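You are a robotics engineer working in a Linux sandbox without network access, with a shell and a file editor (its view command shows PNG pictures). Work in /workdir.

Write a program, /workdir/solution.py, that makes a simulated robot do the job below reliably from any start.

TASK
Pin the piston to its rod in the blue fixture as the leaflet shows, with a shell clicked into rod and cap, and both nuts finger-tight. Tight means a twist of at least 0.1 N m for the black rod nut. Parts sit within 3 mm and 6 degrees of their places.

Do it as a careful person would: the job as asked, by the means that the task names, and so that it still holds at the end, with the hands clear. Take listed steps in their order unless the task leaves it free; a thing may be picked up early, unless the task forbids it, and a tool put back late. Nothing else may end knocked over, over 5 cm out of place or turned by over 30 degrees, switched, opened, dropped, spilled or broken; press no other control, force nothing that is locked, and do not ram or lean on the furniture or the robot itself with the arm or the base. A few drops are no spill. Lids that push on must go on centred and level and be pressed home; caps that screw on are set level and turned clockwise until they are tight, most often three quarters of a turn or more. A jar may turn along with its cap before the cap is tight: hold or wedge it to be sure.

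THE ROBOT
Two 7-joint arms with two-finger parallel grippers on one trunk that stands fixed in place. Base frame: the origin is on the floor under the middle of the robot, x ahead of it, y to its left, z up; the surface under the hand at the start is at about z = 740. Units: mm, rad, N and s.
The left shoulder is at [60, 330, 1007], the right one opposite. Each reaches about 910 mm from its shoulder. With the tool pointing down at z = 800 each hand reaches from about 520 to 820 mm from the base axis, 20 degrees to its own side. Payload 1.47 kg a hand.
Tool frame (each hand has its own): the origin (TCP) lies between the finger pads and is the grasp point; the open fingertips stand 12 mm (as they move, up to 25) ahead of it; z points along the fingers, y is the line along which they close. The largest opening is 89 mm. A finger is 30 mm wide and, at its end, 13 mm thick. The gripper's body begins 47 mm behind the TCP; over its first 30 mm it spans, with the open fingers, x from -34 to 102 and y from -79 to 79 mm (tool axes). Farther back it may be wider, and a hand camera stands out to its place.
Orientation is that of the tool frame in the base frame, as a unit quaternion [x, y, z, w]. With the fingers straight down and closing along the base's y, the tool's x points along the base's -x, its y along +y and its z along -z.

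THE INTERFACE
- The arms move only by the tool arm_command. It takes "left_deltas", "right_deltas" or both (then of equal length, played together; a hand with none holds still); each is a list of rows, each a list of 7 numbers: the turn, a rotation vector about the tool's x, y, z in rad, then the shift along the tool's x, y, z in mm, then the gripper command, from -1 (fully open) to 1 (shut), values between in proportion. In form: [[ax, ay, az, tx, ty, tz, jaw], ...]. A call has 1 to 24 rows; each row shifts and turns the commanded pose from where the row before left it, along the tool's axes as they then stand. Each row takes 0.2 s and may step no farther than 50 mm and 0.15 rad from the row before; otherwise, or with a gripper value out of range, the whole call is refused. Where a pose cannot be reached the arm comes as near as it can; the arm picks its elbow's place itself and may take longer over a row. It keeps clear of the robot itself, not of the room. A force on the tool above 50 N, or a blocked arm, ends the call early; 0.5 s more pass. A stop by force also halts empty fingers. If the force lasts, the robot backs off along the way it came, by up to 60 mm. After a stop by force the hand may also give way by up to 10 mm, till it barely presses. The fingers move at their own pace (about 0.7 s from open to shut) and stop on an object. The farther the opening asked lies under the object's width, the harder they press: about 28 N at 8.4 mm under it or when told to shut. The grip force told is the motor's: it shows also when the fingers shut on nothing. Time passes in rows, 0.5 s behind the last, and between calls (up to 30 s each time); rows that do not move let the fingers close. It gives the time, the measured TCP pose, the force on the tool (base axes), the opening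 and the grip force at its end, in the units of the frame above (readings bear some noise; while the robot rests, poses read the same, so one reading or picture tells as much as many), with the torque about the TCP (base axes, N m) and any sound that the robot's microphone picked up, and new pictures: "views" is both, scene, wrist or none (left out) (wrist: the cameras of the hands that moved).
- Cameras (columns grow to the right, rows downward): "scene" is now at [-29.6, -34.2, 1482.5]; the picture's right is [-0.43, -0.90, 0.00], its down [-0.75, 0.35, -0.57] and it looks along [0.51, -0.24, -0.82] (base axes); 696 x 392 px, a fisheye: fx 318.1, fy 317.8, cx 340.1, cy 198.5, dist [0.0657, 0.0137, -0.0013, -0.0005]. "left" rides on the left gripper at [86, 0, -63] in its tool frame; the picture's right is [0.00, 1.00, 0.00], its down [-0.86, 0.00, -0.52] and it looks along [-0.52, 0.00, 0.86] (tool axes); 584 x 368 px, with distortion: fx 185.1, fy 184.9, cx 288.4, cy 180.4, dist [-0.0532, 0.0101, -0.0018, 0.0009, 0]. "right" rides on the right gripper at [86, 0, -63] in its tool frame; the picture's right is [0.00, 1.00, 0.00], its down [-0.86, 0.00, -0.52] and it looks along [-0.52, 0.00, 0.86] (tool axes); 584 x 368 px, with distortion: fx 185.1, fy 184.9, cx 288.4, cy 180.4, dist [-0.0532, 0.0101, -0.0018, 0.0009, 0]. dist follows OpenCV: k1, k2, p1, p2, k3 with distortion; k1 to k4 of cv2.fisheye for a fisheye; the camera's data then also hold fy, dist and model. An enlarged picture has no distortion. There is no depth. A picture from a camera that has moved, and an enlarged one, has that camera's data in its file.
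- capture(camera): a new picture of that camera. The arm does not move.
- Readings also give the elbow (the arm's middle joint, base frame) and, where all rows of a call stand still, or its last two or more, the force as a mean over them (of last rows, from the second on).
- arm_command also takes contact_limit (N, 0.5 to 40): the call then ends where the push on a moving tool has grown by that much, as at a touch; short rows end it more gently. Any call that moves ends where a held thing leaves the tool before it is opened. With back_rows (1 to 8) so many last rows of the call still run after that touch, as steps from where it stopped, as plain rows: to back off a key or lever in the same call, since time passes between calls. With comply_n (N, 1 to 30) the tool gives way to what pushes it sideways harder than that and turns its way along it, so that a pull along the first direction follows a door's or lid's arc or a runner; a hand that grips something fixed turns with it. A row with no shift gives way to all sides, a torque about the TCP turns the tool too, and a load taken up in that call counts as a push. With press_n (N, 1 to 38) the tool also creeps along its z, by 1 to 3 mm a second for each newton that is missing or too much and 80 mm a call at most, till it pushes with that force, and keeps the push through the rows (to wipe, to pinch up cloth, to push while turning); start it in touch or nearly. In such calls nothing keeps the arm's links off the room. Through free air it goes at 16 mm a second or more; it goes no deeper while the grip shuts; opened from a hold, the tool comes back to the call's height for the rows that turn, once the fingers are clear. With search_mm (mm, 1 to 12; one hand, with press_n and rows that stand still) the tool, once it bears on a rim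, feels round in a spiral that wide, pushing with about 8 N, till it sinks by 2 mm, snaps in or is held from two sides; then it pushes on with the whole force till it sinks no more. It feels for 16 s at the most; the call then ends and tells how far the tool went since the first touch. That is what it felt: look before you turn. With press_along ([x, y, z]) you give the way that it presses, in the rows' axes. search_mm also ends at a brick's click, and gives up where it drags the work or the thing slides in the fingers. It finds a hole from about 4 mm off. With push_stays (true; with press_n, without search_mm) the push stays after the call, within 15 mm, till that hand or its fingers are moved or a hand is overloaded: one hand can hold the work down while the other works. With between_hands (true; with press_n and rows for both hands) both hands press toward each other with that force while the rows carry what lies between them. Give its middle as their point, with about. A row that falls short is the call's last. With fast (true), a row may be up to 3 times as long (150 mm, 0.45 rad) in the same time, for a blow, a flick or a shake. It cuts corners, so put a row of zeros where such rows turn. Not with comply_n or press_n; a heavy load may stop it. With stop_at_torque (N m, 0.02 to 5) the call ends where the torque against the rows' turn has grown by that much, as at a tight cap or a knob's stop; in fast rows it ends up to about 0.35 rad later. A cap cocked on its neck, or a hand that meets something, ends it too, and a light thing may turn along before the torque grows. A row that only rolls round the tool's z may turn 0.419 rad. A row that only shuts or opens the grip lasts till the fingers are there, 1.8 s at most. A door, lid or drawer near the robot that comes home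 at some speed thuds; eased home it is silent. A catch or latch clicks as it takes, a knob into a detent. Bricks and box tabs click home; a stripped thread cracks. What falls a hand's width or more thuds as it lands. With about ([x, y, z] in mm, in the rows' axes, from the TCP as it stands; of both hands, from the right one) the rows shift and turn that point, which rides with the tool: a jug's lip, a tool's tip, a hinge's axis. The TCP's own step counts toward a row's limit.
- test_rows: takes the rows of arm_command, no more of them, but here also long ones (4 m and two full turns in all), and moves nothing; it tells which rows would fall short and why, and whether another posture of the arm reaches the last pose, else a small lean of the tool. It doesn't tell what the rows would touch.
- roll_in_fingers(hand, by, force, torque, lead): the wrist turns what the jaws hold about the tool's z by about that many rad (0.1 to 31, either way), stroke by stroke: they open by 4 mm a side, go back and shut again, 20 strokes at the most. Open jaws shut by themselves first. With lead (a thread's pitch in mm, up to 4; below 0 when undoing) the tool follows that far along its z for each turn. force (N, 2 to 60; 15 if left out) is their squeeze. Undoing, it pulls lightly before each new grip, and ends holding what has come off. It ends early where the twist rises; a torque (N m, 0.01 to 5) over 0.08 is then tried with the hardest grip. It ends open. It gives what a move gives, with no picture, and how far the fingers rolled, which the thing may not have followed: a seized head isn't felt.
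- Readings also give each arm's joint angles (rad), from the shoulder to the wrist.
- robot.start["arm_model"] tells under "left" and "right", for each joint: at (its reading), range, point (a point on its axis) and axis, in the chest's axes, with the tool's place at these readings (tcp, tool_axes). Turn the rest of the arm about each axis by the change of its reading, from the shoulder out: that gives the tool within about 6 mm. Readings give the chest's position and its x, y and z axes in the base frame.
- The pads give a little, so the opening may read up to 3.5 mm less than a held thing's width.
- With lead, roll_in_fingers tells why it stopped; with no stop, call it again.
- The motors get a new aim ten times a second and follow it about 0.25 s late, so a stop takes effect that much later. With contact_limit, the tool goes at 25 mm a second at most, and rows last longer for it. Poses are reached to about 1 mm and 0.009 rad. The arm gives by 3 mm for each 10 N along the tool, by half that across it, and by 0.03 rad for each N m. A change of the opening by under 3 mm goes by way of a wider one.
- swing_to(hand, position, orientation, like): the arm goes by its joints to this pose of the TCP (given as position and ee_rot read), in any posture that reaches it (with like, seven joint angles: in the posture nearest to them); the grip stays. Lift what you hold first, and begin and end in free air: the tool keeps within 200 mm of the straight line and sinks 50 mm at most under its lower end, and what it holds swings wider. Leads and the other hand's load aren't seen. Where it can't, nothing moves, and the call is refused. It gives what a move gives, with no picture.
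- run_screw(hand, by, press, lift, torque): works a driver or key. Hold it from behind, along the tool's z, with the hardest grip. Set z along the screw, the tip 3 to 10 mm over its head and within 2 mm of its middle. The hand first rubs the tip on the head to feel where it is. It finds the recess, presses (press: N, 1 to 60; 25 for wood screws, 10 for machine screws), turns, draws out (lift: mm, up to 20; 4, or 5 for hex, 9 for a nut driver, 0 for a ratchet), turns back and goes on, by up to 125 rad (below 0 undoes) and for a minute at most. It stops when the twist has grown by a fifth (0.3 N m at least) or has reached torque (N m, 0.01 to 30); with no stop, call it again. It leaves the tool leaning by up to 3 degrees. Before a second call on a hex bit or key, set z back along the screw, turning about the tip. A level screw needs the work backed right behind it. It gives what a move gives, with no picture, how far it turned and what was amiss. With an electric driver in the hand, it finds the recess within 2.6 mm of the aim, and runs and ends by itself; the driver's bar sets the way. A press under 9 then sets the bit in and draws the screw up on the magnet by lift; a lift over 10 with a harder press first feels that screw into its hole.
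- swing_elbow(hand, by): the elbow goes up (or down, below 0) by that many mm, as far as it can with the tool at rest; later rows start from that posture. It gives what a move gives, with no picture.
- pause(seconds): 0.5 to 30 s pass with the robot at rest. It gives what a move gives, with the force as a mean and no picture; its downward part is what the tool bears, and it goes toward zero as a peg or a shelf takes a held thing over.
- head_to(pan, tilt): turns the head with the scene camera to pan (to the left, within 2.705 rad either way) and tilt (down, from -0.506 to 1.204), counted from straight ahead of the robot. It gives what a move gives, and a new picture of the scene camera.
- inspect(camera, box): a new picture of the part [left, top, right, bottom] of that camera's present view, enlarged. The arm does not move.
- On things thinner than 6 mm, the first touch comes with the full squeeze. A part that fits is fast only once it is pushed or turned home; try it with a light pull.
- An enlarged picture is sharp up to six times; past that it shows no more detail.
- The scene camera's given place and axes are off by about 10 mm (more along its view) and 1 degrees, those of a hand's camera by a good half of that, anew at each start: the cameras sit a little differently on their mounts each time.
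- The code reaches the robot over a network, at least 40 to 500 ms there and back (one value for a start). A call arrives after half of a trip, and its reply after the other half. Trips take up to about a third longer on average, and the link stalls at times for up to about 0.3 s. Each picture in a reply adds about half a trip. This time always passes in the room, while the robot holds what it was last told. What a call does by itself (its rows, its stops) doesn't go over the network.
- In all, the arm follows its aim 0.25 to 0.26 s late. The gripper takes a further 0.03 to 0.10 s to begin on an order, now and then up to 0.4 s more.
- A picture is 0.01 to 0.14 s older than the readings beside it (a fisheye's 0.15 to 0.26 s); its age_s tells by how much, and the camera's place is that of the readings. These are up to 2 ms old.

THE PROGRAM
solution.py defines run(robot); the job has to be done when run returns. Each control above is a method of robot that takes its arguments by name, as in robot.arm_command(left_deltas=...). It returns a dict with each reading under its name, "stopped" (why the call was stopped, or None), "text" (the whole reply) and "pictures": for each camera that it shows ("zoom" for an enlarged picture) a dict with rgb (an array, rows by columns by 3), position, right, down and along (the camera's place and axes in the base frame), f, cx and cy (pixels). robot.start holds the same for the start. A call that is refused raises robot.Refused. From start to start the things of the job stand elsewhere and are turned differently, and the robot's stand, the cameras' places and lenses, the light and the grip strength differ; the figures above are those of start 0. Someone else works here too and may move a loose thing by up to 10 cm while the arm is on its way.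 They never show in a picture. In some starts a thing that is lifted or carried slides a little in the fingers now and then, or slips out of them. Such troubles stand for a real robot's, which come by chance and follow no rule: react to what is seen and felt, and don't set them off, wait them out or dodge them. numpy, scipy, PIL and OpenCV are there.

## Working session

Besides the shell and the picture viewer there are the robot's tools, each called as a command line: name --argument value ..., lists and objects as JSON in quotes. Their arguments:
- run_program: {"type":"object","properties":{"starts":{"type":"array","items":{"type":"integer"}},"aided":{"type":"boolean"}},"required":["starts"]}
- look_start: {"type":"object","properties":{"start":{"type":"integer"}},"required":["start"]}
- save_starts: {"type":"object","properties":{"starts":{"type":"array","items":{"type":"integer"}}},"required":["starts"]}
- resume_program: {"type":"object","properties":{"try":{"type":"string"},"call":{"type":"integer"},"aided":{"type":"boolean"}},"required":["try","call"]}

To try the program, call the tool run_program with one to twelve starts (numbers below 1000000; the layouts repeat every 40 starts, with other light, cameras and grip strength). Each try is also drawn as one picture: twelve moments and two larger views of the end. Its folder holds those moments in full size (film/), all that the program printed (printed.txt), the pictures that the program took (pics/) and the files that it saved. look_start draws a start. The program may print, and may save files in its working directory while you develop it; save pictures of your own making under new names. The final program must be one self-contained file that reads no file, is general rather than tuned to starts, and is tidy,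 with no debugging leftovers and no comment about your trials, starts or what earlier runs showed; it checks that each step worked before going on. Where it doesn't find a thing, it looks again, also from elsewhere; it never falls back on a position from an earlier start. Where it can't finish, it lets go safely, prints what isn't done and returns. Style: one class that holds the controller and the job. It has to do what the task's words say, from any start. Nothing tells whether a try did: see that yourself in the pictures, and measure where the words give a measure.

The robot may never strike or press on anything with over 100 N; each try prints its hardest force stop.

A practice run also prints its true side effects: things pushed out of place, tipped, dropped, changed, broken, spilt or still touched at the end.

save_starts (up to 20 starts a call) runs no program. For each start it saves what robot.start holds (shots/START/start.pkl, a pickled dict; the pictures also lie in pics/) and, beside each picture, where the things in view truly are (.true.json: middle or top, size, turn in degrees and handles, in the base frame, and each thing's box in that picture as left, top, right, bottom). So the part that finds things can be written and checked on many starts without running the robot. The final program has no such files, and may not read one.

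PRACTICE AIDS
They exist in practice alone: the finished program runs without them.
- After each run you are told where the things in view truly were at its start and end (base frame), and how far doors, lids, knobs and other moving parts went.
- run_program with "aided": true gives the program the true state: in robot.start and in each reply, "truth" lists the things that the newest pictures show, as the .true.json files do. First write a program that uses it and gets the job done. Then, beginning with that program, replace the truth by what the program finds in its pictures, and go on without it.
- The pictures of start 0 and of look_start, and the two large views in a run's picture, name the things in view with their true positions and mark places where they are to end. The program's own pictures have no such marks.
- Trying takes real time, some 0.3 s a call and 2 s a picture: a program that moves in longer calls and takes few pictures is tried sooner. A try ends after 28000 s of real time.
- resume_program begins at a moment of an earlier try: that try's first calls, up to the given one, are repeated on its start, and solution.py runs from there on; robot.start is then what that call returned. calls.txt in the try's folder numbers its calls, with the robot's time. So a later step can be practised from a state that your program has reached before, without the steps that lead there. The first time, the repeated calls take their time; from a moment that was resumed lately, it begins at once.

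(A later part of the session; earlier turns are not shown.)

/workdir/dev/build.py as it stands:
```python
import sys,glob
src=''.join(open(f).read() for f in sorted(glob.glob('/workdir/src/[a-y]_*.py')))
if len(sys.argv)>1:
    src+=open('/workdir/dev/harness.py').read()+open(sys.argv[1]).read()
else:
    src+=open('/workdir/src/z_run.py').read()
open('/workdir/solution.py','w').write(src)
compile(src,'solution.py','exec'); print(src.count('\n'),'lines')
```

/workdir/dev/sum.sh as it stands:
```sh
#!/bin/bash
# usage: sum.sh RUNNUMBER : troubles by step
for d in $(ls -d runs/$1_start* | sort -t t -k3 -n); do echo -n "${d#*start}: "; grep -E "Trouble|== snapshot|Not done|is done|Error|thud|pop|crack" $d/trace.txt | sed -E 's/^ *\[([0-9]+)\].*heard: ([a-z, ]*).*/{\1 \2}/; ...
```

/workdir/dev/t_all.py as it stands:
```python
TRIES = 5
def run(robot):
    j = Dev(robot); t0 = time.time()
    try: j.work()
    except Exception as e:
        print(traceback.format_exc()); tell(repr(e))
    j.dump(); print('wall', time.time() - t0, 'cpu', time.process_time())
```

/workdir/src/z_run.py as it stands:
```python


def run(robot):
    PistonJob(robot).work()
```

```bash
cd /workdir && bash dev/sum.sh 039 | cut -c1-220 | head -80; ls runs/*/hunt_*.pkl | tail -20; cat dev/h2.py
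```

```text
112:  |piston |rod |pin |push_pin |rod |cap |cap |nut |nut |nut The job is done. 
113:  |piston |rod |pin |push_pin |rod |cap |cap |nut |nut |nut The job is done. 
114:  |piston |rod |pin |push_pin |rod |cap shell has slid in the fingers. @335 |cap |nut |nut |nut The job is done. 
115:  |piston |rod |pin |push_pin |rod |cap |cap |nut |nut |nut The job is done. 
116:  |piston |rod |pin |push_pin |rod |cap |cap |nut |nut |nut The job is done. 
117:  |piston |rod rod has slipped. @213 rod is not where it was set. @231 |pin |push_pin |rod |cap |cap |nut |nut |nut The job is done. 
118:  |piston |rod |pin |push_pin |rod |cap |cap cap is not where it should be. @453 |nut fingers missed the nut. @582 |nut |nut The job is done. 
119:  |piston |rod |pin |push_pin |rod fingers missed the shell. @280 |cap |cap |nut |nut |nut The job is done. 
120:  |piston |rod |pin |push_pin |rod |cap |cap |nut |nut |nut The job is done. 
121:  |piston |rod |pin |push_pin |rod |cap |cap |nut |nut |nut The job is done. 
122:  |piston |rod |pin |push_pin |rod |cap |cap |nut |nut |nut The job is done. 
123:  |piston |rod no clear way leads there. @132 |pin |push_pin |rod |cap |cap |nut |nut |nut The job is done. 
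runs/034_start14/hunt_508_4.pkl
runs/034_start22/hunt_190_1.pkl
runs/034_start27/hunt_1026_6.pkl
runs/034_start27/hunt_1062_6.pkl
runs/034_start27/hunt_1098_6.pkl
runs/034_start27/hunt_233_1.pkl
runs/034_start27/hunt_297_1.pkl
runs/034_start27/hunt_889_6.pkl
runs/034_start27/hunt_948_6.pkl
runs/035_start15/hunt_605_6.pkl
runs/035_start15/hunt_641_6.pkl
runs/035_start23/hunt_207_1.pkl
runs/035_start28/hunt_206_1.pkl
runs/035_start28/hunt_644_3.pkl
runs/035_start30/hunt_164_0.pkl
runs/035_start30/hunt_231_0.pkl
runs/035_start34/hunt_160_0.pkl
runs/035_start8/hunt_214_1.pkl
runs/038_start101/hunt_274_6.pkl
runs/038_start110/hunt_222_4.pkl
exec(open('/workdir/dev/lib.py').read())
def overviews(run):
    V=load_run('runs/'+run); out=[]; i=0
    while i<len(V):
        if V[i].tag=='over' and i+4<len(V): out.append(V[i:i+5]); i+=5
        else: i+=1
    return out
class J(PistonJob):
    def __init__(s,log,joins=()):
        s.random=np.random.default_rng(0); s.bench=log['bench']; s.held=None; s.backgrounds={}
        s.parts=[Record(number=i,name=n,kind=kinds()[n],pose=T,place=pl,in_hand=None) for i,(n,T,_,pl) in enumerate(log['parts'])]
def hunt_case(run,call,number):
    H=pickle.load(open(f'/workdir/runs/{run}/hunt_{call}_{number}.pkl','rb')); S=overviews(run)
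    first=[join_views(s) for s in S[:4]]; now=[join_views(s) for s in [s for s in S if s[-1].log['n']<=call][-len(H['lookouts']):]]
    j=J(now[0].log); j.parts=[Record(number=i,name=n,kind=kinds()[n],pose=None,place=None,in_hand=None) for i,n in enumerate(('piston', 'rod', 'cap', 'pin', 'shell', 'shell', 'nut', 'nut'))]; P=list(j.parts)
    for h,p,T in H['joins']: j.join(P[h],P[p],T)
    for n,_,T,pl in H['parts']: P[n].pose,P[n].place=T,pl
    old=J(first[-1].log)
    for k,v in zip(LOOKOUTS,first): j.backgrounds[k]=without(v,old.screens(v)[3:])
    P[number].pose=None
    truth=[(apply(inv(j.bench),t['centre']).round().tolist(),t['yaw'],t['tilt']) for t in now[0].log['truth'] or [] if NAMES.get(t['name'])==P[number].name]
    return j,P[number],dict(zip(H['lookouts'],now)),truth
def show_hunt(j,part,views,top=6):
    global tumble
    _t=tumble; R=[]; M=[]
    def spy(views,marks,*a):
        M.extend(marks)
        for x in _t(views,marks,*a): R.append(x); yield x
    tumble=spy; t0=time.time(); T=j.hunt(part,views); tumble=_t; V=list(views.values())
    print(part.name,f'{time.time()-t0:.1f}s',None if T is None else (apply(inv(j.bench)@T,part.kind.middle).round(),deg6(inv(j.bench)@T)[3:].round()))
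    for P,c in R[:top]:
        r=fit(V,part.kind.shape,P,(5,5,5,10,10,10),j.screens,reaches=(*np.geomspace(max(3, part.kind.size / 30), 2, 4), 1.3, 1))
        print('    ',apply(inv(j.bench)@P,part.kind.middle).round(),P[:3,2].round(2),f'cover {c:.2f} share {r.share:.2f} n{r.count}',np.round(offset(P,r.pose)))
    P=R[0][0] if T is None else T; ims=[]
    for v,m in zip(V,M):
        c=project(v,apply(P,part.kind.middle)).astype(int); h=int(max(60,part.kind.size*1.1))
        a=draw(v,[(part.kind.shape,P)],step=1.5); b=np.repeat((m*120+128).astype(np.uint8)[...,None],3,2)
        for im in (v.rgb,a,b): ims.append(cv2.resize(cv2.getRectSubPix(im,(2*h,2*h),tuple(c.astype(float))),(250,250),interpolation=cv2.INTER_AREA))
    save(ims,'/tmp/v.png',6)
if __name__=='__main__':
    j,part,views,truth=hunt_case(sys.argv[1],int(sys.argv[2]),int(sys.argv[3])); print(truth); show_hunt(j,part,views)
```

```bash
cd /workdir && python3 dev/build.py dev/t_all.py >/dev/null; export OMP_NUM_THREADS=1; for c in "038_start101 274 6" "038_start110 222 4" "035_start15 605 6" "035_start23 207 1" "035_start28 206 1" "035_start28 644 3" "035_start30 164 0" "035_start34 160 0" "035_start8 214 1" "034_start14 508 4" "034_start22 190 1"; do echo "== $c"; timeout 200 python3 dev/h2.py $c 2>&1 | head -3 | cut -c1-200; done
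```

```text
== 038_start101 274 6
[([-70.0, -118.0, 6.0], -91.0, 0), ([-42.0, -69.0, 6.0], -132.0, 0)]
nut 36.5s None
     [-45. -66.  12.] [-0.48  0.19  0.85] cover 0.83 share 0.37 n1665 [ 8. 11.]
== 038_start110 222 4
[([71.0, -64.0, 12.0], 155.0, 79), ([-241.0, -17.0, 11.0], -120.0, 0)]
shell 30.7s None
     [ 51. -51.  82.] [0.98 0.05 0.17] cover 0.72 share 0.34 n793 [3. 4.]
== 035_start15 605 6
[([-259.0, 108.0, 9.0], 122.0, 93), ([-59.0, -165.0, 6.0], 8.0, 0)]
nut 30.9s (array([-257.,  107.,   10.]), array([ -18.,   35., -122.]))
     [-259.  106.    6.] [ 0.61 -0.68  0.41] cover 0.76 share 0.50 n1649 [ 1. 10.]
== 035_start23 207 1
[([-91.0, -40.0, 22.0], -3.0, 85)]
rod 10.3s (array([-92., -40.,  21.]), array([ 55.,  79., -88.]))
     [-92. -41.  19.] [-0.01 -1.    0.09] cover 0.64 share 0.81 n2232 [3. 1.]
== 035_start28 206 1
[([-37.0, 61.0, 33.0], -126.0, 77)]
rod 14.5s (array([-36.,  62.,  32.]), array([-33.,  76., -63.]))
     [-35.  60.  30.] [ 0.94 -0.28  0.2 ] cover 0.64 share 0.88 n1883 [5. 4.]
== 035_start28 644 3
[([-101.0, -12.0, 29.0], -124.0, 180)]
pin 31.6s (array([-99., -11.,  28.]), array([-85., -57., -85.]))
     [-99. -11.  30.] [ 1.   -0.03  0.  ] cover 0.61 share 0.74 n1265 [ 2. 11.]
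== 035_start30 164 0
[([-116.0, 113.0, 37.0], -11.0, 90)]
piston 13.3s (array([-116.,  114.,   35.]), array([-90.,   3., -15.]))
     [-117.  117.   38.] [ 0.25  0.97 -0.  ] cover 0.66 share 0.87 n1829 [5. 4.]
== 035_start34 160 0
[([-115.0, -3.0, 33.0], -110.0, 105)]
piston 9.3s (array([-115.,   -4.,   32.]), array([-129.,   18.,   98.]))
     [-116.   -3.   30.] [-0.89  0.39 -0.22] cover 0.81 share 0.85 n2141 [3. 9.]
== 035_start8 214 1
[([-168.0, 87.0, 25.0], -114.0, 83)]
rod 9.9s (array([-169.,   87.,   24.]), array([-105.,   55., -135.]))
     [-172.   89.   20.] [ 0.88 -0.46  0.11] cover 0.59 share 0.94 n2092 [6. 1.]
== 034_start14 508 4
[([-211.0, 169.0, 11.0], -80.0, 0), ([-136.0, -5.0, 11.0], -94.0, 0)]
shell 29.1s (array([  0., -13.,  22.]), array([ 10., 173., -22.]))
     [ 1.  4. 60.] [-0.01 -0.06  1.  ] cover 0.86 share 0.38 n695 [ 3. 10.]
== 034_start22 190 1
[([-30.0, -6.0, 58.0], -100.0, 58)]
rod 16.3s (array([-30.,  -6.,  56.]), array([33., 47.,  5.]))
     [-32.  -5.  49.] [ 0.7  -0.43  0.57] cover 0.39 share 0.78 n2030 [6. 3.]
```

```bash
cd /workdir && export OMP_NUM_THREADS=1; timeout 200 python3 dev/h2.py 034_start14 508 4 2>&1 | cut -c1-200; grep -n "Trouble\|hunt\|Not done\|done" runs/034_start14/printed.txt | cut -c1-200 | head -20; sed -n '/def hunt/,/def survey/p' src/e_job.py
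```

```text
[([-211.0, 169.0, 11.0], -80.0, 0), ([-136.0, -5.0, 11.0], -94.0, 0)]
shell 27.2s (array([  0., -13.,  22.]), array([ 10., 173., -22.]))
     [ 1.  4. 60.] [-0.01 -0.06  1.  ] cover 0.86 share 0.38 n695 [ 3. 10.]
     [-1.  5. 62.] [-0.12 -0.    0.99] cover 0.86 share 0.35 n773 [1. 3.]
     [-1.  1. 71.] [-0.11 -0.1   0.99] cover 0.83 share 0.32 n717 [3. 2.]
     [-2.  0. 54.] [-0.04 -0.43 -0.9 ] cover 0.91 share 0.35 n484 [ 2. 13.]
     [ 3.  5. 59.] [-0.05 -0.12  0.99] cover 0.86 share 0.38 n726 [2. 8.]
     [ -2. -22. 149.] [0.93 0.04 0.37] cover 0.69 share 0.31 n863 [2. 7.]
    def hunt(self, part, views):
        """The pose of a part that has fallen onto or against something, from the lookouts' views; None if not found."""
        unlike = [other for other in self.parts if part.name == 'shell' and other.kind.colour in ('steel', 'black')]
        marks = []
        for lookout, view in views.items():
            maps, (fingers, *others) = colour_maps(view, self.bench), self.screens(view, without=unlike)
            news = dict(changed=changes(view, self.backgrounds.get(lookout, view), self.bench[Z, 3] + 40))
            for screen in (fingers, *others):
                blank_out(maps, view, *screen)
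            for screen in (fingers, *others[2:]):
                blank_out(news, view, *screen)
            on_mat = np.where(maps[part.kind.colour], 1, -0.6 if part.kind.colour == 'copper' else maps['pale'])
            marks.append(np.where(maps['mat'], on_mat, news['changed']))
        views, fixed, results = list(views.values()), gather(self.furniture()), []
        for pose, cover in tumble(views, marks, part.kind, self.bench, self.random):
            result = fit(views, part.kind.shape, pose, (5, 5, 5, 10, 10, 10), self.screens,
                         reaches=(*np.geomspace(max(3, part.kind.size / 30), 2, 4), 1.3, 1))
            result.merit = result.share + 0.5 * cover
            if result.share > 0.5 and cover > 0.2 and clearance(result.pose, part.kind.boxes, fixed) > -12:
                results.append(result)
            if len(results) >= 5 and max(found.share for found in results) > 0.75:
                break
        if not results:
            return None
        pose = max(results, key=lambda result: result.merit).pose
        return pose @ turn(X, -np.degrees(np.arctan2(pose[Z, Y], pose[Z, Z]))) if part.name == 'pin' else pose

    def overlook(self, x, y):
        return any(self.face(apply(self.bench, (x, y, 0)), [(0, tilt, distance)])
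                   for distance in (450, 410, 370) for tilt in (15, 5))

    def survey(self):
```

View /tmp/v.png

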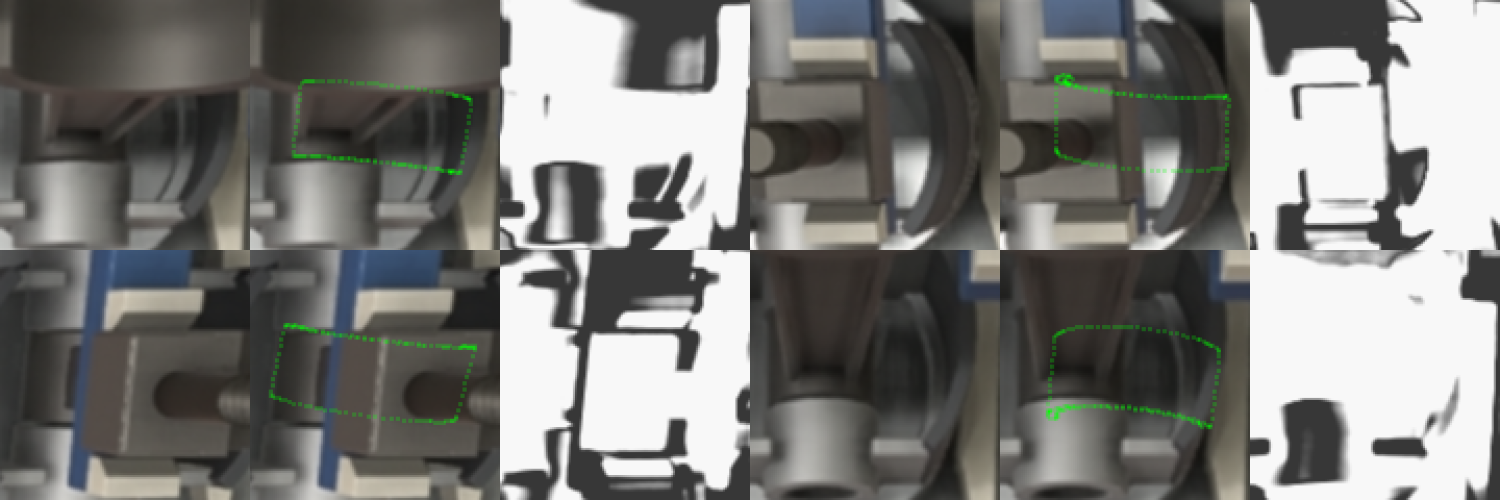

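```bash
cd /workdir && cat src/a_geometry.py src/b_models.py
```

```text
"""Pins the piston to its rod in the blue fixture, clicks in both shells, fits the cap and tightens the nuts.

The right arm does the work. Its camera is calibrated on the fixture and on its own fingers, parts are located by
fitting the edges of their models to enlarged pictures, and every grip and way is checked against a box model of
the bench. Poses are 4 x 4 matrices; lengths are in mm.
"""
from functools import lru_cache
from types import SimpleNamespace as Record

import cv2
import numpy as np
from numpy.linalg import inv, norm
from scipy.spatial.transform import Rotation

X, Y, Z = 0, 1, 2


# ---------------------------------------------------------------- poses

def frame(position=(0, 0, 0), axes=np.eye(3)):
    pose = np.eye(4)
    pose[:3, :3], pose[:3, 3] = axes, position
    return pose


def squared(position, axes):
    """The pose with these x, y and z axes, made exactly square."""
    return frame(position, Rotation.from_matrix(np.transpose(axes)).as_matrix())


def shift(x=0, y=0, z=0):
    return frame((x, y, z))


def twist(step):
    return frame(step[:3], Rotation.from_rotvec(step[3:]).as_matrix())


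def untwist(pose):
    return np.r_[pose[:3, 3], Rotation.from_matrix(pose[:3, :3]).as_rotvec()]


def compound(step, pose):
    """The pose shifted, and turned about its own origin, by a step that is given in the outer axes."""
    return frame(pose[:3, 3] + step[:3], twist(step)[:3, :3] @ pose[:3, :3])


def turn(axis, degrees):
    return twist(np.eye(6)[3 + axis] * np.radians(degrees))


def apply(pose, points):
    return np.asarray(points, float) @ pose[:3, :3].T + pose[:3, 3]


def offset(a, b):
    """Distance in mm and angle in degrees between two poses."""
    step = untwist(inv(a) @ b)
    return norm(step[:3]), np.degrees(norm(step[3:]))


def hand_axes(azimuth, tilt):
    """Tool pointing down with its camera toward the azimuth, then tilted to point that way."""
    return turn(Z, azimuth) @ turn(Y, -tilt) @ turn(X, 180)


def densify(ways, step, angle=0.12):
    """Fills ways (count x corners x 4 x 4) with poses no farther apart than step and angle."""
    poses = [ways[:, 0]]
    for a, b in zip(ways.swapaxes(0, 1)[:-1], ways.swapaxes(0, 1)[1:]):
        slide = b[:, :3, 3] - a[:, :3, 3]
        spin = Rotation.from_matrix(a[:, :3, :3].swapaxes(1, 2) @ b[:, :3, :3]).as_rotvec()
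        count = int(max(norm(slide, axis=1).max() / step, norm(spin, axis=1).max() / angle)) + 1
        for share in np.arange(1, count + 1) / count:
            pose = a.copy()
            pose[:, :3, :3] = a[:, :3, :3] @ Rotation.from_rotvec(share * spin).as_matrix()
            pose[:, :3, 3] += share * slide
            poses.append(pose)
    return np.stack(poses, 1)


# ---------------------------------------------------------------- boxes, for keeping clear of things

def block(x0, x1, y0, y1, z0, z1, pose=np.eye(4), margin=0):
    low, high = np.array([x0, y0, z0], float), np.array([x1, y1, z1], float)
    return pose @ frame((low + high) / 2), abs(high - low) / 2 + margin


def block_pair(x0, x1, y0, y1, z0, z1, margin=0):
    return [block(x0, x1, side * y0, side * y1, z0, z1, margin=margin) for side in (1, -1)]


def blocks(items):
    return Record(pose=np.array([pose for pose, _ in items]), half=np.array([half for _, half in items]))


def gather(placed):
    """One set of boxes from (boxes, pose) pairs."""
    return Record(pose=np.concatenate([pose @ boxes.pose for boxes, pose in placed]),
                  half=np.concatenate([boxes.half for boxes, _ in placed]))


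def point_distance(points, boxes):
    """Distance of every point (... x 3) from every box (last axis of the result)."""
    axes = boxes.pose[:, :3, :3]
    local = points @ axes.transpose(1, 0, 2).reshape(3, -1) - (boxes.pose[:, None, :3, 3] @ axes).ravel()
    beyond = np.maximum(abs(local) - boxes.half.ravel(), 0).reshape(*points.shape[:-1], -1, 3)
    return np.sqrt(np.einsum('...i,...i', beyond, beyond))


def separation(pose_a, half_a, pose_b, half_b):
    """Widest gap between paired boxes along any separating axis; negative where they overlap."""
    axes_a = pose_a[:, :3, :3].swapaxes(1, 2)
    rotation = axes_a @ pose_b[:, :3, :3]
    centre = (axes_a @ (pose_b[:, :3, 3] - pose_a[:, :3, 3])[..., None])
    own, other = np.broadcast_to(np.eye(3), rotation.shape), rotation.swapaxes(1, 2)
    axes = np.concatenate([own, other, np.cross(own[:, :, None], other[:, None]).reshape(-1, 9, 3)], 1)
    length = norm(axes, axis=2)
    gaps = (abs(axes @ centre) - abs(axes) @ half_a[..., None] - abs(axes @ rotation) @ half_b[..., None])[..., 0]
    return np.where(length > 1e-3, gaps / np.maximum(length, 1e-3), -np.inf).max(1)


def clearance(poses, moving, fixed, far=20.0):
    """Least gap (up to far) between the moving boxes, put at each of the poses, and the fixed ones."""
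    flat = poses.reshape(-1, 4, 4)
    least = np.full(len(flat), float(far))
    for first in range(0, len(flat), 500):
        placed = flat[first:first + 500, None] @ moving.pose
        reach = norm(moving.half, axis=1)[:, None] + far
        which, a, b = np.nonzero(point_distance(placed[..., :3, 3], fixed) < reach)
        gaps = separation(placed[which, a], moving.half[a], fixed.pose[b], fixed.half[b])
        np.minimum.at(least, first + which, gaps)
    return least.reshape(poses.shape[:-2])


# ---------------------------------------------------------------- meshes, for finding things in pictures

def loft(rings, closed=False):
    """Skin over equally long rings of points; open ends get lids."""
    rings = np.asarray(rings, float)
    count, size = rings.shape[:2]
    faces = []
    for i in range(count if closed else count - 1):
        for j in range(size):
            a, b = i * size + j, i * size + (j + 1) % size
            c, d = (i + 1) % count * size + (j + 1) % size, (i + 1) % count * size + j
            faces += [(a, b, c), (a, c, d)]
    if not closed:
        last = (count - 1) * size
        for j in range(1, size - 1):
            faces += [(0, j + 1, j), (last, last + j, last + j + 1)]
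    points, faces = rings.reshape(-1, 3), np.array(faces)
    return points, faces if np.linalg.det(points[faces]).sum() > 0 else faces[:, ::-1]


def prism(outline, axis, low, high):
    return loft([np.insert(np.array(outline, float), axis, level, axis=1) for level in (low, high)])


def cuboid(x0, x1, y0, y1, z0, z1):
    return prism([(x0, y0), (x1, y0), (x1, y1), (x0, y1)], Z, z0, z1)


def lathe(profile, axis, centre=(0, 0), arc=None, count=24):
    """A closed (radius, height) profile turned about an axis."""
    radius, height = np.array(profile, float).T
    angles = np.linspace(*np.radians(arc), count + 1) if arc else np.arange(count) * 2 * np.pi / count
    return loft([np.insert(np.outer(radius, (np.cos(a), np.sin(a))) + centre, axis, height, axis=1)
                 for a in angles], closed=not arc)


def tube(inner, outer, low, high, axis, centre=(0, 0), arc=None, count=24):
    return lathe([(inner, low), (outer, low), (outer, high), (inner, high)], axis, centre, arc, count)


def post(profile, centre=(0, 0), count=16):
    """An upright solid with the given (radius, height) sections."""
    angles = np.arange(count) * 2 * np.pi / count
    circle = np.c_[np.cos(angles), np.sin(angles)]
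    return loft([np.insert(radius * circle + centre, Z, height, axis=1) for radius, height in profile])


def band(pairs, half_width):
    """A solid between pairs of (y, z) points, reaching half_width to both sides along x."""
    return loft([[(-half_width, *a), (half_width, *a), (half_width, *b), (-half_width, *b)] for a, b in pairs])


def mirrored(pieces, axis):
    flip = np.where(np.arange(3) == axis, -1.0, 1.0)
    return pieces + [(points * flip, faces[:, ::-1]) for points, faces in pieces]


def mesh(pieces):
    """Joins pieces and lists their edges, each with the two faces that meet in it."""
    starts = np.cumsum([0] + [len(points) for points, _ in pieces])
    points = np.concatenate([points for points, _ in pieces])
    faces = np.concatenate([faces + start for (_, faces), start in zip(pieces, starts)])
    normals = np.cross(points[faces[:, 1]] - points[faces[:, 0]], points[faces[:, 2]] - points[faces[:, 0]])
    normals /= np.maximum(norm(normals, axis=1), 1e-9)[:, None]
    sides = np.concatenate([faces[:, [0, 1]], faces[:, [1, 2]], faces[:, [2, 0]]])
    order = np.argsort(sides.min(1) * len(points) + sides.max(1), kind='stable')
    edges, meeting = sides[order][::2], (order % len(faces)).reshape(-1, 2)
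    bend = (normals[meeting[:, 0]] * normals[meeting[:, 1]]).sum(1)
    keep = bend < 0.9999
    return Record(points=points, faces=faces, normals=normals, edges=edges[keep], meeting=meeting[keep],
                  sharp=bend[keep] < 0.8, level=(normals * points[faces[:, 0]]).sum(1))


def hidden(shape, eye, points):
    """Which of the points the shape hides from the eye."""
    corners = shape.points[shape.faces[shape.normals @ eye > shape.level + 1e-3]] - eye
    sides = np.cross(corners[:, [1, 2, 0]], corners[:, [2, 0, 1]])
    sides /= np.minimum((sides[:, 0] * corners[:, 0]).sum(1), -1e-6)[:, None, None]
    rays = (points - eye).T.astype(np.float32)
    a, b, c = (sides[:, i].astype(np.float32) @ rays for i in range(3))
    return ((np.minimum(np.minimum(a, b), c) > 0) & (a + b + c > 1 + 0.4 / norm(rays, axis=0))).any(0)


def strewn(shape, count, random):
    """So many points strewn evenly over a shape, and its area."""
    corners = shape.points[shape.faces]
    areas = norm(np.cross(corners[:, 1] - corners[:, 0], corners[:, 2] - corners[:, 0]), axis=1) / 2
    picked = corners[random.choice(len(areas), count, p=areas / areas.sum())]
    return (random.dirichlet((1, 1, 1), (count, 1)) @ picked)[:, 0], areas.sum()


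def outline(shape, pose, eye, step, screens=()):
    """Points and directions along the edges that the eye sees past the screens, which are (shape, pose) pairs."""
    local_eye = apply(inv(pose), eye)
    first, second = (shape.normals @ local_eye > shape.level)[shape.meeting].T
    edges = shape.edges[(first != second) | (shape.sharp & first)]
    start = shape.points[edges[:, 0]]
    span = shape.points[edges[:, 1]] - start
    length = norm(span, axis=1)
    count = (length / step + np.arange(len(edges)) * 0.618 % 1).astype(int)
    which = np.repeat(np.arange(len(edges)), count)
    share = (np.arange(len(which)) - (np.cumsum(count) - count)[which] + 0.5) / count[which]
    points = apply(pose, start[which] + share[:, None] * span[which])
    directions = span[which] / length[which, None] @ pose[:3, :3].T
    for screen, place in [(shape, pose), *screens]:
        back = inv(place)
        seen = ~hidden(screen, apply(back, eye), apply(back, points))
        points, directions = points[seen], directions[seen]
    return points, directions


# ---------------------------------------------------------------- the hand

CAMERA = shift(86, 0, -63) @ turn(Y, -31.231) @ turn(Z, 90)
WIDEST = 89.0


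def fingertip(gap):
    """How far the fingertips stand ahead of the TCP at this opening."""
    return np.sqrt(54.7 ** 2 - (gap / 2 - 9.2) ** 2) - 30.1


@lru_cache(maxsize=None)
def hand_boxes(gap):
    y, tip = gap / 2, fingertip(gap)
    return blocks([
        *block_pair(-15.3, 15.3, y, y + 7.1, tip - 42, tip),
        *block_pair(-8, 8, y + 6, y + 14, tip - 42, tip - 7),
        *block_pair(-15, 15, y + 3, y + 19, tip - 47, tip - 37, margin=1),
        *block_pair(-15, 15, y + 3, y + 28, tip - 64, tip - 47, margin=2),
        *block_pair(-8, 8, 52, 79, -85, -38, margin=3),
        block(-22, 22, -54, 54, -75, -45, margin=3), block(-30, 30, -54, 54, -110, -75, margin=3),
        block(-36, 36, -54, 54, -150, -110, margin=3),
        block(-57, -30, -16, 16, -122, -80, margin=4),
        block(-14, 14, -16, 16, -28, 2, frame((83.5, 0, -70)) @ turn(Y, -38), margin=5),
        block(-6, 6, -6, 6, -70, 0, frame((88, 0, -88)) @ turn(Y, 54), margin=4)])


@lru_cache(maxsize=64)
def finger_shapes(gap):
    """The finger plates, to be seen, and all of the hand that can hide things from its camera."""
    y, tip = gap / 2, fingertip(gap)

    def plate(half, back, short, corner, y0, y1):
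        end = tip - short
        return prism([(-half, tip - back), (half, tip - back), (half, end - corner), (half - corner, end),
                      (corner - half, end), (-half, end - corner)], Y, y + y0, y + y1)

    plates = mirrored([plate(15.7, 39.4, 0, 2.2, 2.15, 7.15), plate(14.63, 38.3, 1.1, 1.9, 0.16, 2.15),
                       plate(7.5, 39.4, 7.2, 4, 7.15, 14.1)], Y)
    links = mirrored([cuboid(-16, 16, y + 1, y + 30, tip - 66, tip - 35), cuboid(-9, 9, 50, 80, -85, -37)], Y)
    links.append(cuboid(-24, 24, -56, 56, -80, -43))
    around = mirrored([cuboid(-16.1, 16.1, y - 0.2, y + 7.7, tip - 42, tip + 0.4),
                       cuboid(-8.5, 8.5, y + 6, y + 14.6, tip - 42, tip - 6.7)], Y)
    return Record(plates=mesh(plates), links=mesh(links), whole=mesh(around + links))


# ---------------------------------------------------------------- the bench, in the fixture's frame
# Its origin lies on the table under the assembled rod; x runs along the pin, toward the upright.

TABLE = 739.3
MAT = (-285, 110, -204, 235)
HOLDER, PIN_REST = shift(-140, -100.5), shift(-140, -100.5, 27.5)
PISTON_SEAT, PIN_SEAT, ROD_SEAT = shift(0.8, 0, 3.6), shift(1.5, 0, 31.4), shift(z=153.3)
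ROD_LENGTH, STUD_SPREAD, STUD_LENGTH, CAP_HEIGHT, NUT_HEIGHT = 122.0, 32.0, 40.9, 26.5, 10.55
SHELL_DEPTH = 13.3          # so deep do the shut fingertips go into a shell's hollow
PITCH, THREAD = 1.25, 8.4   # a nut slips onto its stud until it is so far above the cap

FIXTURE = Record(
    shape=mesh([
        *mirrored([cuboid(-16.7, 39.7, 24.2, 37.6, 126.25, 135.45),
                   *mirrored([prism([(10.5, 135.45), (17.15, 135.45), (17.15, 143.5), (13.35, 143.5), (10.5, 139.45)],
                                    Y, 25, 38.1)], X),
                   prism([(-35.9, 42), (-16.2, 36.55), (30, 36.55), (30, 46.2), (-35.9, 46.2)], Z, 3.2, 13)], Y),
        cuboid(-41.2, 72, -58.2, 58.2, 0, 3.2), prism([(-60.15, 0), (-41.2, 0), (-41.2, 3.2)], Y, -40.3, 40.3),
        cuboid(39.7, 55.2, -37.6, 37.6, 3.2, 135.45), cuboid(29.75, 39.7, -11.7, 11.7, 23.1, 42.6),
        cuboid(39.6, 39.7, -30.2, 30.2, 79.4, 100.05)]),
    boxes=blocks([block(-60.5, 72.5, -58.5, 58.5, 0, 3.3), block(39.7, 55.5, -38, 38, 0, 135.5),
                  block(29.5, 40, -12, 12, 23, 45), *block_pair(-17, 40, 24, 38, 126, 135.5),
                  *block_pair(-17.3, 17.3, 24, 38, 135, 143.5), *block_pair(-36.5, 30, 36.5, 46.5, 0, 12.8)]))

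PIN_HOLDER = Record(
    shape=mesh([cuboid(-12, 12, -26, 26, 0, 5), cuboid(-12, 12, -9.5, 9.5, 5, 24.7)]),
    boxes=blocks([block(-12, 12, -26, 26, 0, 8), block(-12, 12, -10.5, 10.5, 0, 24.7)]))

SURROUNDINGS = blocks([
    block(-297, 400, -400, 900, -100, 0),                                  # table
    block(-900, 600, -400, -227, -100, 900),                               # side wall
    block(121, 400, -400, 900, 0, 85),                                     # ledge
    block(0, 100, -400, 900, -20, 500, shift(128, 0, 85) @ turn(Y, 35)),   # leaflets
    block(41, 125, 278, 900, 0, 118), block(-52, 6, 337, 900, 0, 50),      # next station
    block(-48, -16, 318, 340, 0, 8), block(-292, -78, 277, 900, 0, 16)])


# ---------------------------------------------------------------- the parts
# In each part's frame x runs along its bore (the nut's runs along z) and z points up as it stands in the fixture;
# cap and shell are drawn hollow side up.

def grips(closing, width, centre, tilts, depths, cost=0.0, name=''):
    """Grips that close along an axis on a centre, tilted about that axis, with the tips so deep past the centre."""
    found = []
    for tilt in tilts:
        for rank, depth in enumerate(depths):
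            for side in (0, 180):
                pose = (frame(centre) @ closing @ hand_axes(0, tilt) @ turn(Z, side)
                        @ shift(z=depth - fingertip(width)))
                found.append(Record(pose=pose, width=width, opening=min(WIDEST, width + 11.0),
                                    cost=cost + 0.4 * rank, name=name))
    return found


def corner_grips(closing, width, point, tilts, cost, ahead=8):
    """Tilted grips for things that lie low: the lower corners of the fingertips come down beside the point."""
    found = []
    for tilt in tilts:
        along = ahead * np.cos(np.radians(tilt)) * np.sign(tilt), 0, 15 * abs(np.sin(np.radians(tilt)))
        found += grips(closing, width, point + apply(closing, along), (tilt,), (0,), cost)
    return found


def turned_back(rest, offered):
    """Grips that were laid out for a part resting another way up, in the part's own frame."""
    return [Record(**{**vars(grip), 'pose': inv(rest) @ grip.pose}) for grip in offered]


def resting(shape, rotation, height=0):
    """The pose in which the shape, turned this way, has its lowest point at that height."""
    return shift(z=height - apply(rotation, shape.points)[:, Z].min()) @ rotation


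def part_kind(pieces, boxes, rests, offered, falls=(), symmetry=(0, 180), colour='steel', spots=4):
    """A kind of part, with those of the offered grips for which the hand stays clear of the part itself.

    rests are the ways in which it can be laid down, the right one first; falls are others in which it may land.
    """
    boxes = blocks(boxes)
    fitting = [grip for grip in offered
               if clearance(grip.pose @ np.array([shift(z=-back) for back in (0, 20, 40)]),
                            hand_boxes(grip.opening), boxes).min() > 1]
    shape = mesh(pieces)
    low, high = shape.points.min(0), shape.points.max(0)
    return Record(shape=shape, boxes=boxes, grips=fitting, symmetry=np.array([turn(Z, a) for a in symmetry]),
                  rests=[resting(shape, rest) for rest in rests], falls=[resting(shape, fall) for fall in falls],
                  middle=(low + high) / 2, size=norm(high - low), colour=colour, spots=spots)


def joined(kind, other, pose):
    """The kind of part that results when another is fixed to it in that pose."""
    shape = mesh([(kind.shape.points, kind.shape.faces), (apply(pose, other.shape.points), other.shape.faces)])
    boxes = gather([(kind.boxes, np.eye(4)), (other.boxes, pose)])
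    return Record(**{**vars(kind), 'shape': shape, 'boxes': boxes, 'colour': 'both'})


def right_side_up(kind, pose):
    return pose[Z, :3] @ kind.rests[0][Z, :3] > 0.9


def headings(kind, rest, step):
    """The turns about the vertical that give a part, resting this way, all of its different poses."""
    span = 360 / len(kind.symmetry) if abs(rest[Z, Z]) > 0.9 else 360
    return np.linspace(0, span, int(np.ceil(span / step)), endpoint=False)


def settled(kind, pose, level):
    """The pose set exactly flat on a level surface, if the part rests on that."""
    up = pose[Z, :3].round()
    if norm(up - pose[Z, :3]) > 0.15 or abs(apply(pose, kind.shape.points)[:, Z].min() - level) > 4:
        return pose
    return resting(kind.shape, pose @ twist(np.r_[0, 0, 0, np.cross(up, pose[Z, :3])]), level)


ALONG_X, ALONG_Y = turn(Z, 90), np.eye(4)
UPRIGHT, ON_FACE, OVERTURNED = np.eye(4), turn(Y, 90), turn(Y, 180)
ALL_ROUND = range(-180, 180, 10)


def piston_kind():
    crown = lathe([(0.1, 0), (36, 0), (36, 15.65), (28.85, 15.65), (28.85, 11.15), (0.1, 11.15)], Z, count=36)
    skirts = mirrored([tube(32.2, 36, 15.65, 49.4, Z, arc=(48.2, 131.8), count=10)], Y)
    bosses = mirrored([tube(9.45, 14.5, 10.8, 28.9, X, (0, 27.6)),
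                       *mirrored([cuboid(19.6, 23.25, 11, 26, 11.15, 43.5)], Y)], X)
    boxes = [block(-36, 36, -9.7, 9.7, 0, 16, turn(Z, a)) for a in range(0, 180, 30)]
    boxes += [block(-24, 24, -36, 36, 16, 49.5), block(-30.5, 30.5, -14.5, 14.5, 16, 42.5)]
    offered = grips(ALONG_Y, 72, (0, 0, 34), ALL_ROUND, (13, 9), name='skirts')
    for angle in (-30, -15, 15, 30):
        offered += grips(turn(Z, angle), 72, (0, 0, 34), range(-45, 46, 15), (18, 12), cost=1.5)
    for angle in range(45, 136, 15):
        offered += grips(turn(Z, angle), 72, (0, 0, 10), (-30, -15, 0, 15, 30), (3, -2), cost=2.5)
    offered += grips(ALONG_X, 72, (0, 0, 6), range(45, 316, 15), (8,), cost=3)
    for grip in offered:
        grip.opening = 87.0
    return part_kind([crown, *skirts, *bosses], boxes, [UPRIGHT], offered)


def rod_kind():
    def arc(radius, angle):
        return radius * np.cos(angle), -radius * np.sin(angle)

    corner = np.arcsin(17.6 / 29)
    pairs = [((22, 0), (39.7, 0)), (arc(22, corner / 3), (39.7, -17.6)), (arc(22, corner * 2 / 3), (31, -17.6))]
    pairs += [(arc(22, a), arc(29, a)) for a in np.linspace(corner, np.pi / 2, 6)]
    pairs += [((-a[0], a[1]), (-b[0], b[1])) for a, b in pairs[-2::-1]]
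    stud = post([(3.6, 0), (3.6, STUD_LENGTH - 1), (2.8, STUD_LENGTH)], (0, STUD_SPREAD), 12)
    pieces = [band(pairs, 9.65), tube(9.6, 13.55, -9.4, 9.4, X, (0, -122), count=20), *mirrored([stud], Y),
              prism([(-13.2, -23), (13.2, -23), (8.2, -116), (-8.2, -116)], X, -6.1, 6.1)]
    boxes = [*block_pair(-10, 10, 22, 40, -18, 0), block(-10, 10, -22, 22, -29, -21),
             block(-6.7, 6.7, -12.7, 12.7, -109, -29), block(-9.5, 9.5, -13.5, 13.5, -135.5, -108.5),
             *block_pair(-4, 4, 28, 36, 0, STUD_LENGTH)]
    offered = grips(ALONG_Y, 80, (0, 0, -9), [s * t for t in range(40, 145, 5) for s in (1, -1)], (8, 4, 1),
                    name='ends')
    offered += grips(ALONG_Y, 23, (0, 0, -52), [s * t for t in range(30, 160, 10) for s in (1, -1)], (8, 4, 0),
                     cost=0.5)
    offered += grips(ALONG_X, 12.2, (0, 0, -52), range(46, 107, 15), (8,), cost=2.5)
    return part_kind(pieces, boxes, [ON_FACE], offered, falls=[turn(X, -76)])


def cap_kind():
    bore = [(22 * np.cos(a), -22 * np.sin(a)) for a in np.linspace(0, np.pi, 17)]
    pairs = [((y, z), (y, -28.15 if abs(y) < 21.9 else -CAP_HEIGHT)) for y, z in [(39.4, 0), *bore, (-39.4, 0)]]
    holes = [post([(4.4, z - 0.05), (4.4, z + 0.05)], (0, STUD_SPREAD)) for z in (0, -CAP_HEIGHT)]
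    boxes = [*block_pair(-10, 10, 22, 40, -CAP_HEIGHT, 0), block(-10, 10, -22, 22, -29, -21)]
    offered = grips(ALONG_Y, 80, (0, 0, -11), range(-70, 71, 10), (9, 4, 0))
    offered += grips(ALONG_Y, 80, (0, 0, -18), range(80, 281, 10), (9, 4, 0))
    offered += grips(ALONG_X, 20, (0, 0, -20), (-20, 0, 20), (7, 2), cost=0.5)
    offered += corner_grips(ALONG_X, 20, (0, 28, -23), range(-60, 61, 10), 2)
    offered += grips(ALONG_X, 20, (0, 0, -20), (160, 180, 200), (10, 5))
    offered += grips(turn(X, 90), CAP_HEIGHT, (0, 29, -CAP_HEIGHT / 2), (70, 90, 110, -70, -90, -110), (3,), cost=6)
    return part_kind([band(pairs, 10), *mirrored(holes, Y)], boxes, [UPRIGHT, ON_FACE, OVERTURNED], offered, spots=6)


def shell_kind():
    offered = grips(ALONG_X, 17, (0, 0, -20.4), (0,), (0,), name='edges')
    offered += corner_grips(ALONG_X, 17, (0, 0, -20.4), (15, 30, 45), 1)
    offered += grips(ALONG_Y, 43, (0, 0, -3), range(-45, 46, 15), (7, 3), cost=2.5)
    offered += turned_back(ON_FACE, corner_grips(ALONG_Y, 43, (0, 0, -5), range(-70, 71, 10), 2.5, ahead=12))
    offered += grips(ALONG_X, 17, (0, 0, -20.4), range(120, 241, 10), (4,), cost=2.5)
    return part_kind([tube(19.7, 21.62, -8.45, 8.45, X, arc=(181, 359), count=20)],
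                     [block(-8.5, 8.5, -21.7, 21.7, -21.7, 0)], [UPRIGHT, ON_FACE, OVERTURNED], offered,
                     colour='copper')


def pin_kind():
    body = lathe([(5.8, -28.2), (7.8, -28.2), (9, -27), (9, 27), (7.8, 28.2), (5.8, 28.2)], X)
    offered = grips(ALONG_Y, 18, (0, 0, 0), (-30, 0, 30), (7, 2, -1), cost=1)
    offered += corner_grips(ALONG_X, 56.4, (0, 0, -5), range(0, 51, 5), 1.5)
    for tilt in range(10, 65, 5):
        for aside in (8, 12):
            centre = apply(shift(-18) @ hand_axes(0, tilt), (-aside, 0, 0))
            offered += grips(ALONG_Y, 18, centre, (tilt,), (4,), name='end')
    return part_kind([body], [block(-28, 28, -9, 9, -9, 9)], [UPRIGHT], offered)


def pin_pushes():
    """Ways of pushing the pin's near end with a corner of the shut fingertips."""
    return [Record(pose=shift(-28, 0, -1) @ hand_axes(0, tilt) @ shift(-14.3, 0, 0.7 - fingertip(0)) @ turn(Z, side),
                   width=0.0, opening=0.0, cost=abs(tilt - 40) / 20) for tilt in range(20, 65, 5) for side in (0, 180)]


def presses(depth):
    """Ways of pressing down with the shut fingertips, so far under a part's origin."""
    return [Record(pose=shift(z=-depth) @ hand_axes(azimuth, 0) @ shift(z=-fingertip(0)), width=0.0, opening=0.0,
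                   cost=0.0) for azimuth in (90, -90)]


def on_tiptoe(point, azimuth, tilt, lean):
    """A leaning pose of the tool in which the lowest corner of the shut fingertips is at the point."""
    axes = hand_axes(azimuth, tilt) @ turn(X, lean)
    return frame(point) @ axes @ shift(*np.sign(axes[Z, :2]) * (15, 7), -fingertip(0))


def nut_kind():
    pieces = [post([(8.4, 0), (8.4, 2.1)], count=20), post([(7.42, 2.1), (7.42, NUT_HEIGHT)], count=6),
              post([(4.4, 10.5), (4.4, 10.6)]), post([(4.4, -0.05), (4.4, 0.05)])]
    offered = []
    for angle in range(-24, 25, 8):
        offered += grips(turn(Z, angle), 13, (0, 0, 4.5), (0,), (0,), cost=abs(angle) / 10, name='flats')
        offered += corner_grips(turn(Z, angle), 13, (0, 0, 2.5), range(15, 61, 9), 1 + abs(angle) / 10)
    on_flat, on_corner = turn(X, 103), turn(X, 96.6) @ turn(Z, 30)
    for rest, point in ((on_flat, (0, -1, -5.5)), (on_corner, (0, -1, -5.5)), (OVERTURNED, (0, 0, -8))):
        for higher in (0, 2.5):
            offered += turned_back(rest, corner_grips(ALONG_X, 16.8, np.add(point, (0, 0, higher)), range(-45, 46, 15),
                                                      2.5 + higher, ahead=11))
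    return part_kind(pieces, [block(-8.5, 8.5, -8.5, 8.5, 0, 2.2), block(-7.5, 7.5, -7, 7, 0, 10.5)],
                     [UPRIGHT, OVERTURNED, on_flat], offered, [on_corner], range(0, 360, 60), 'black', spots=12)
```

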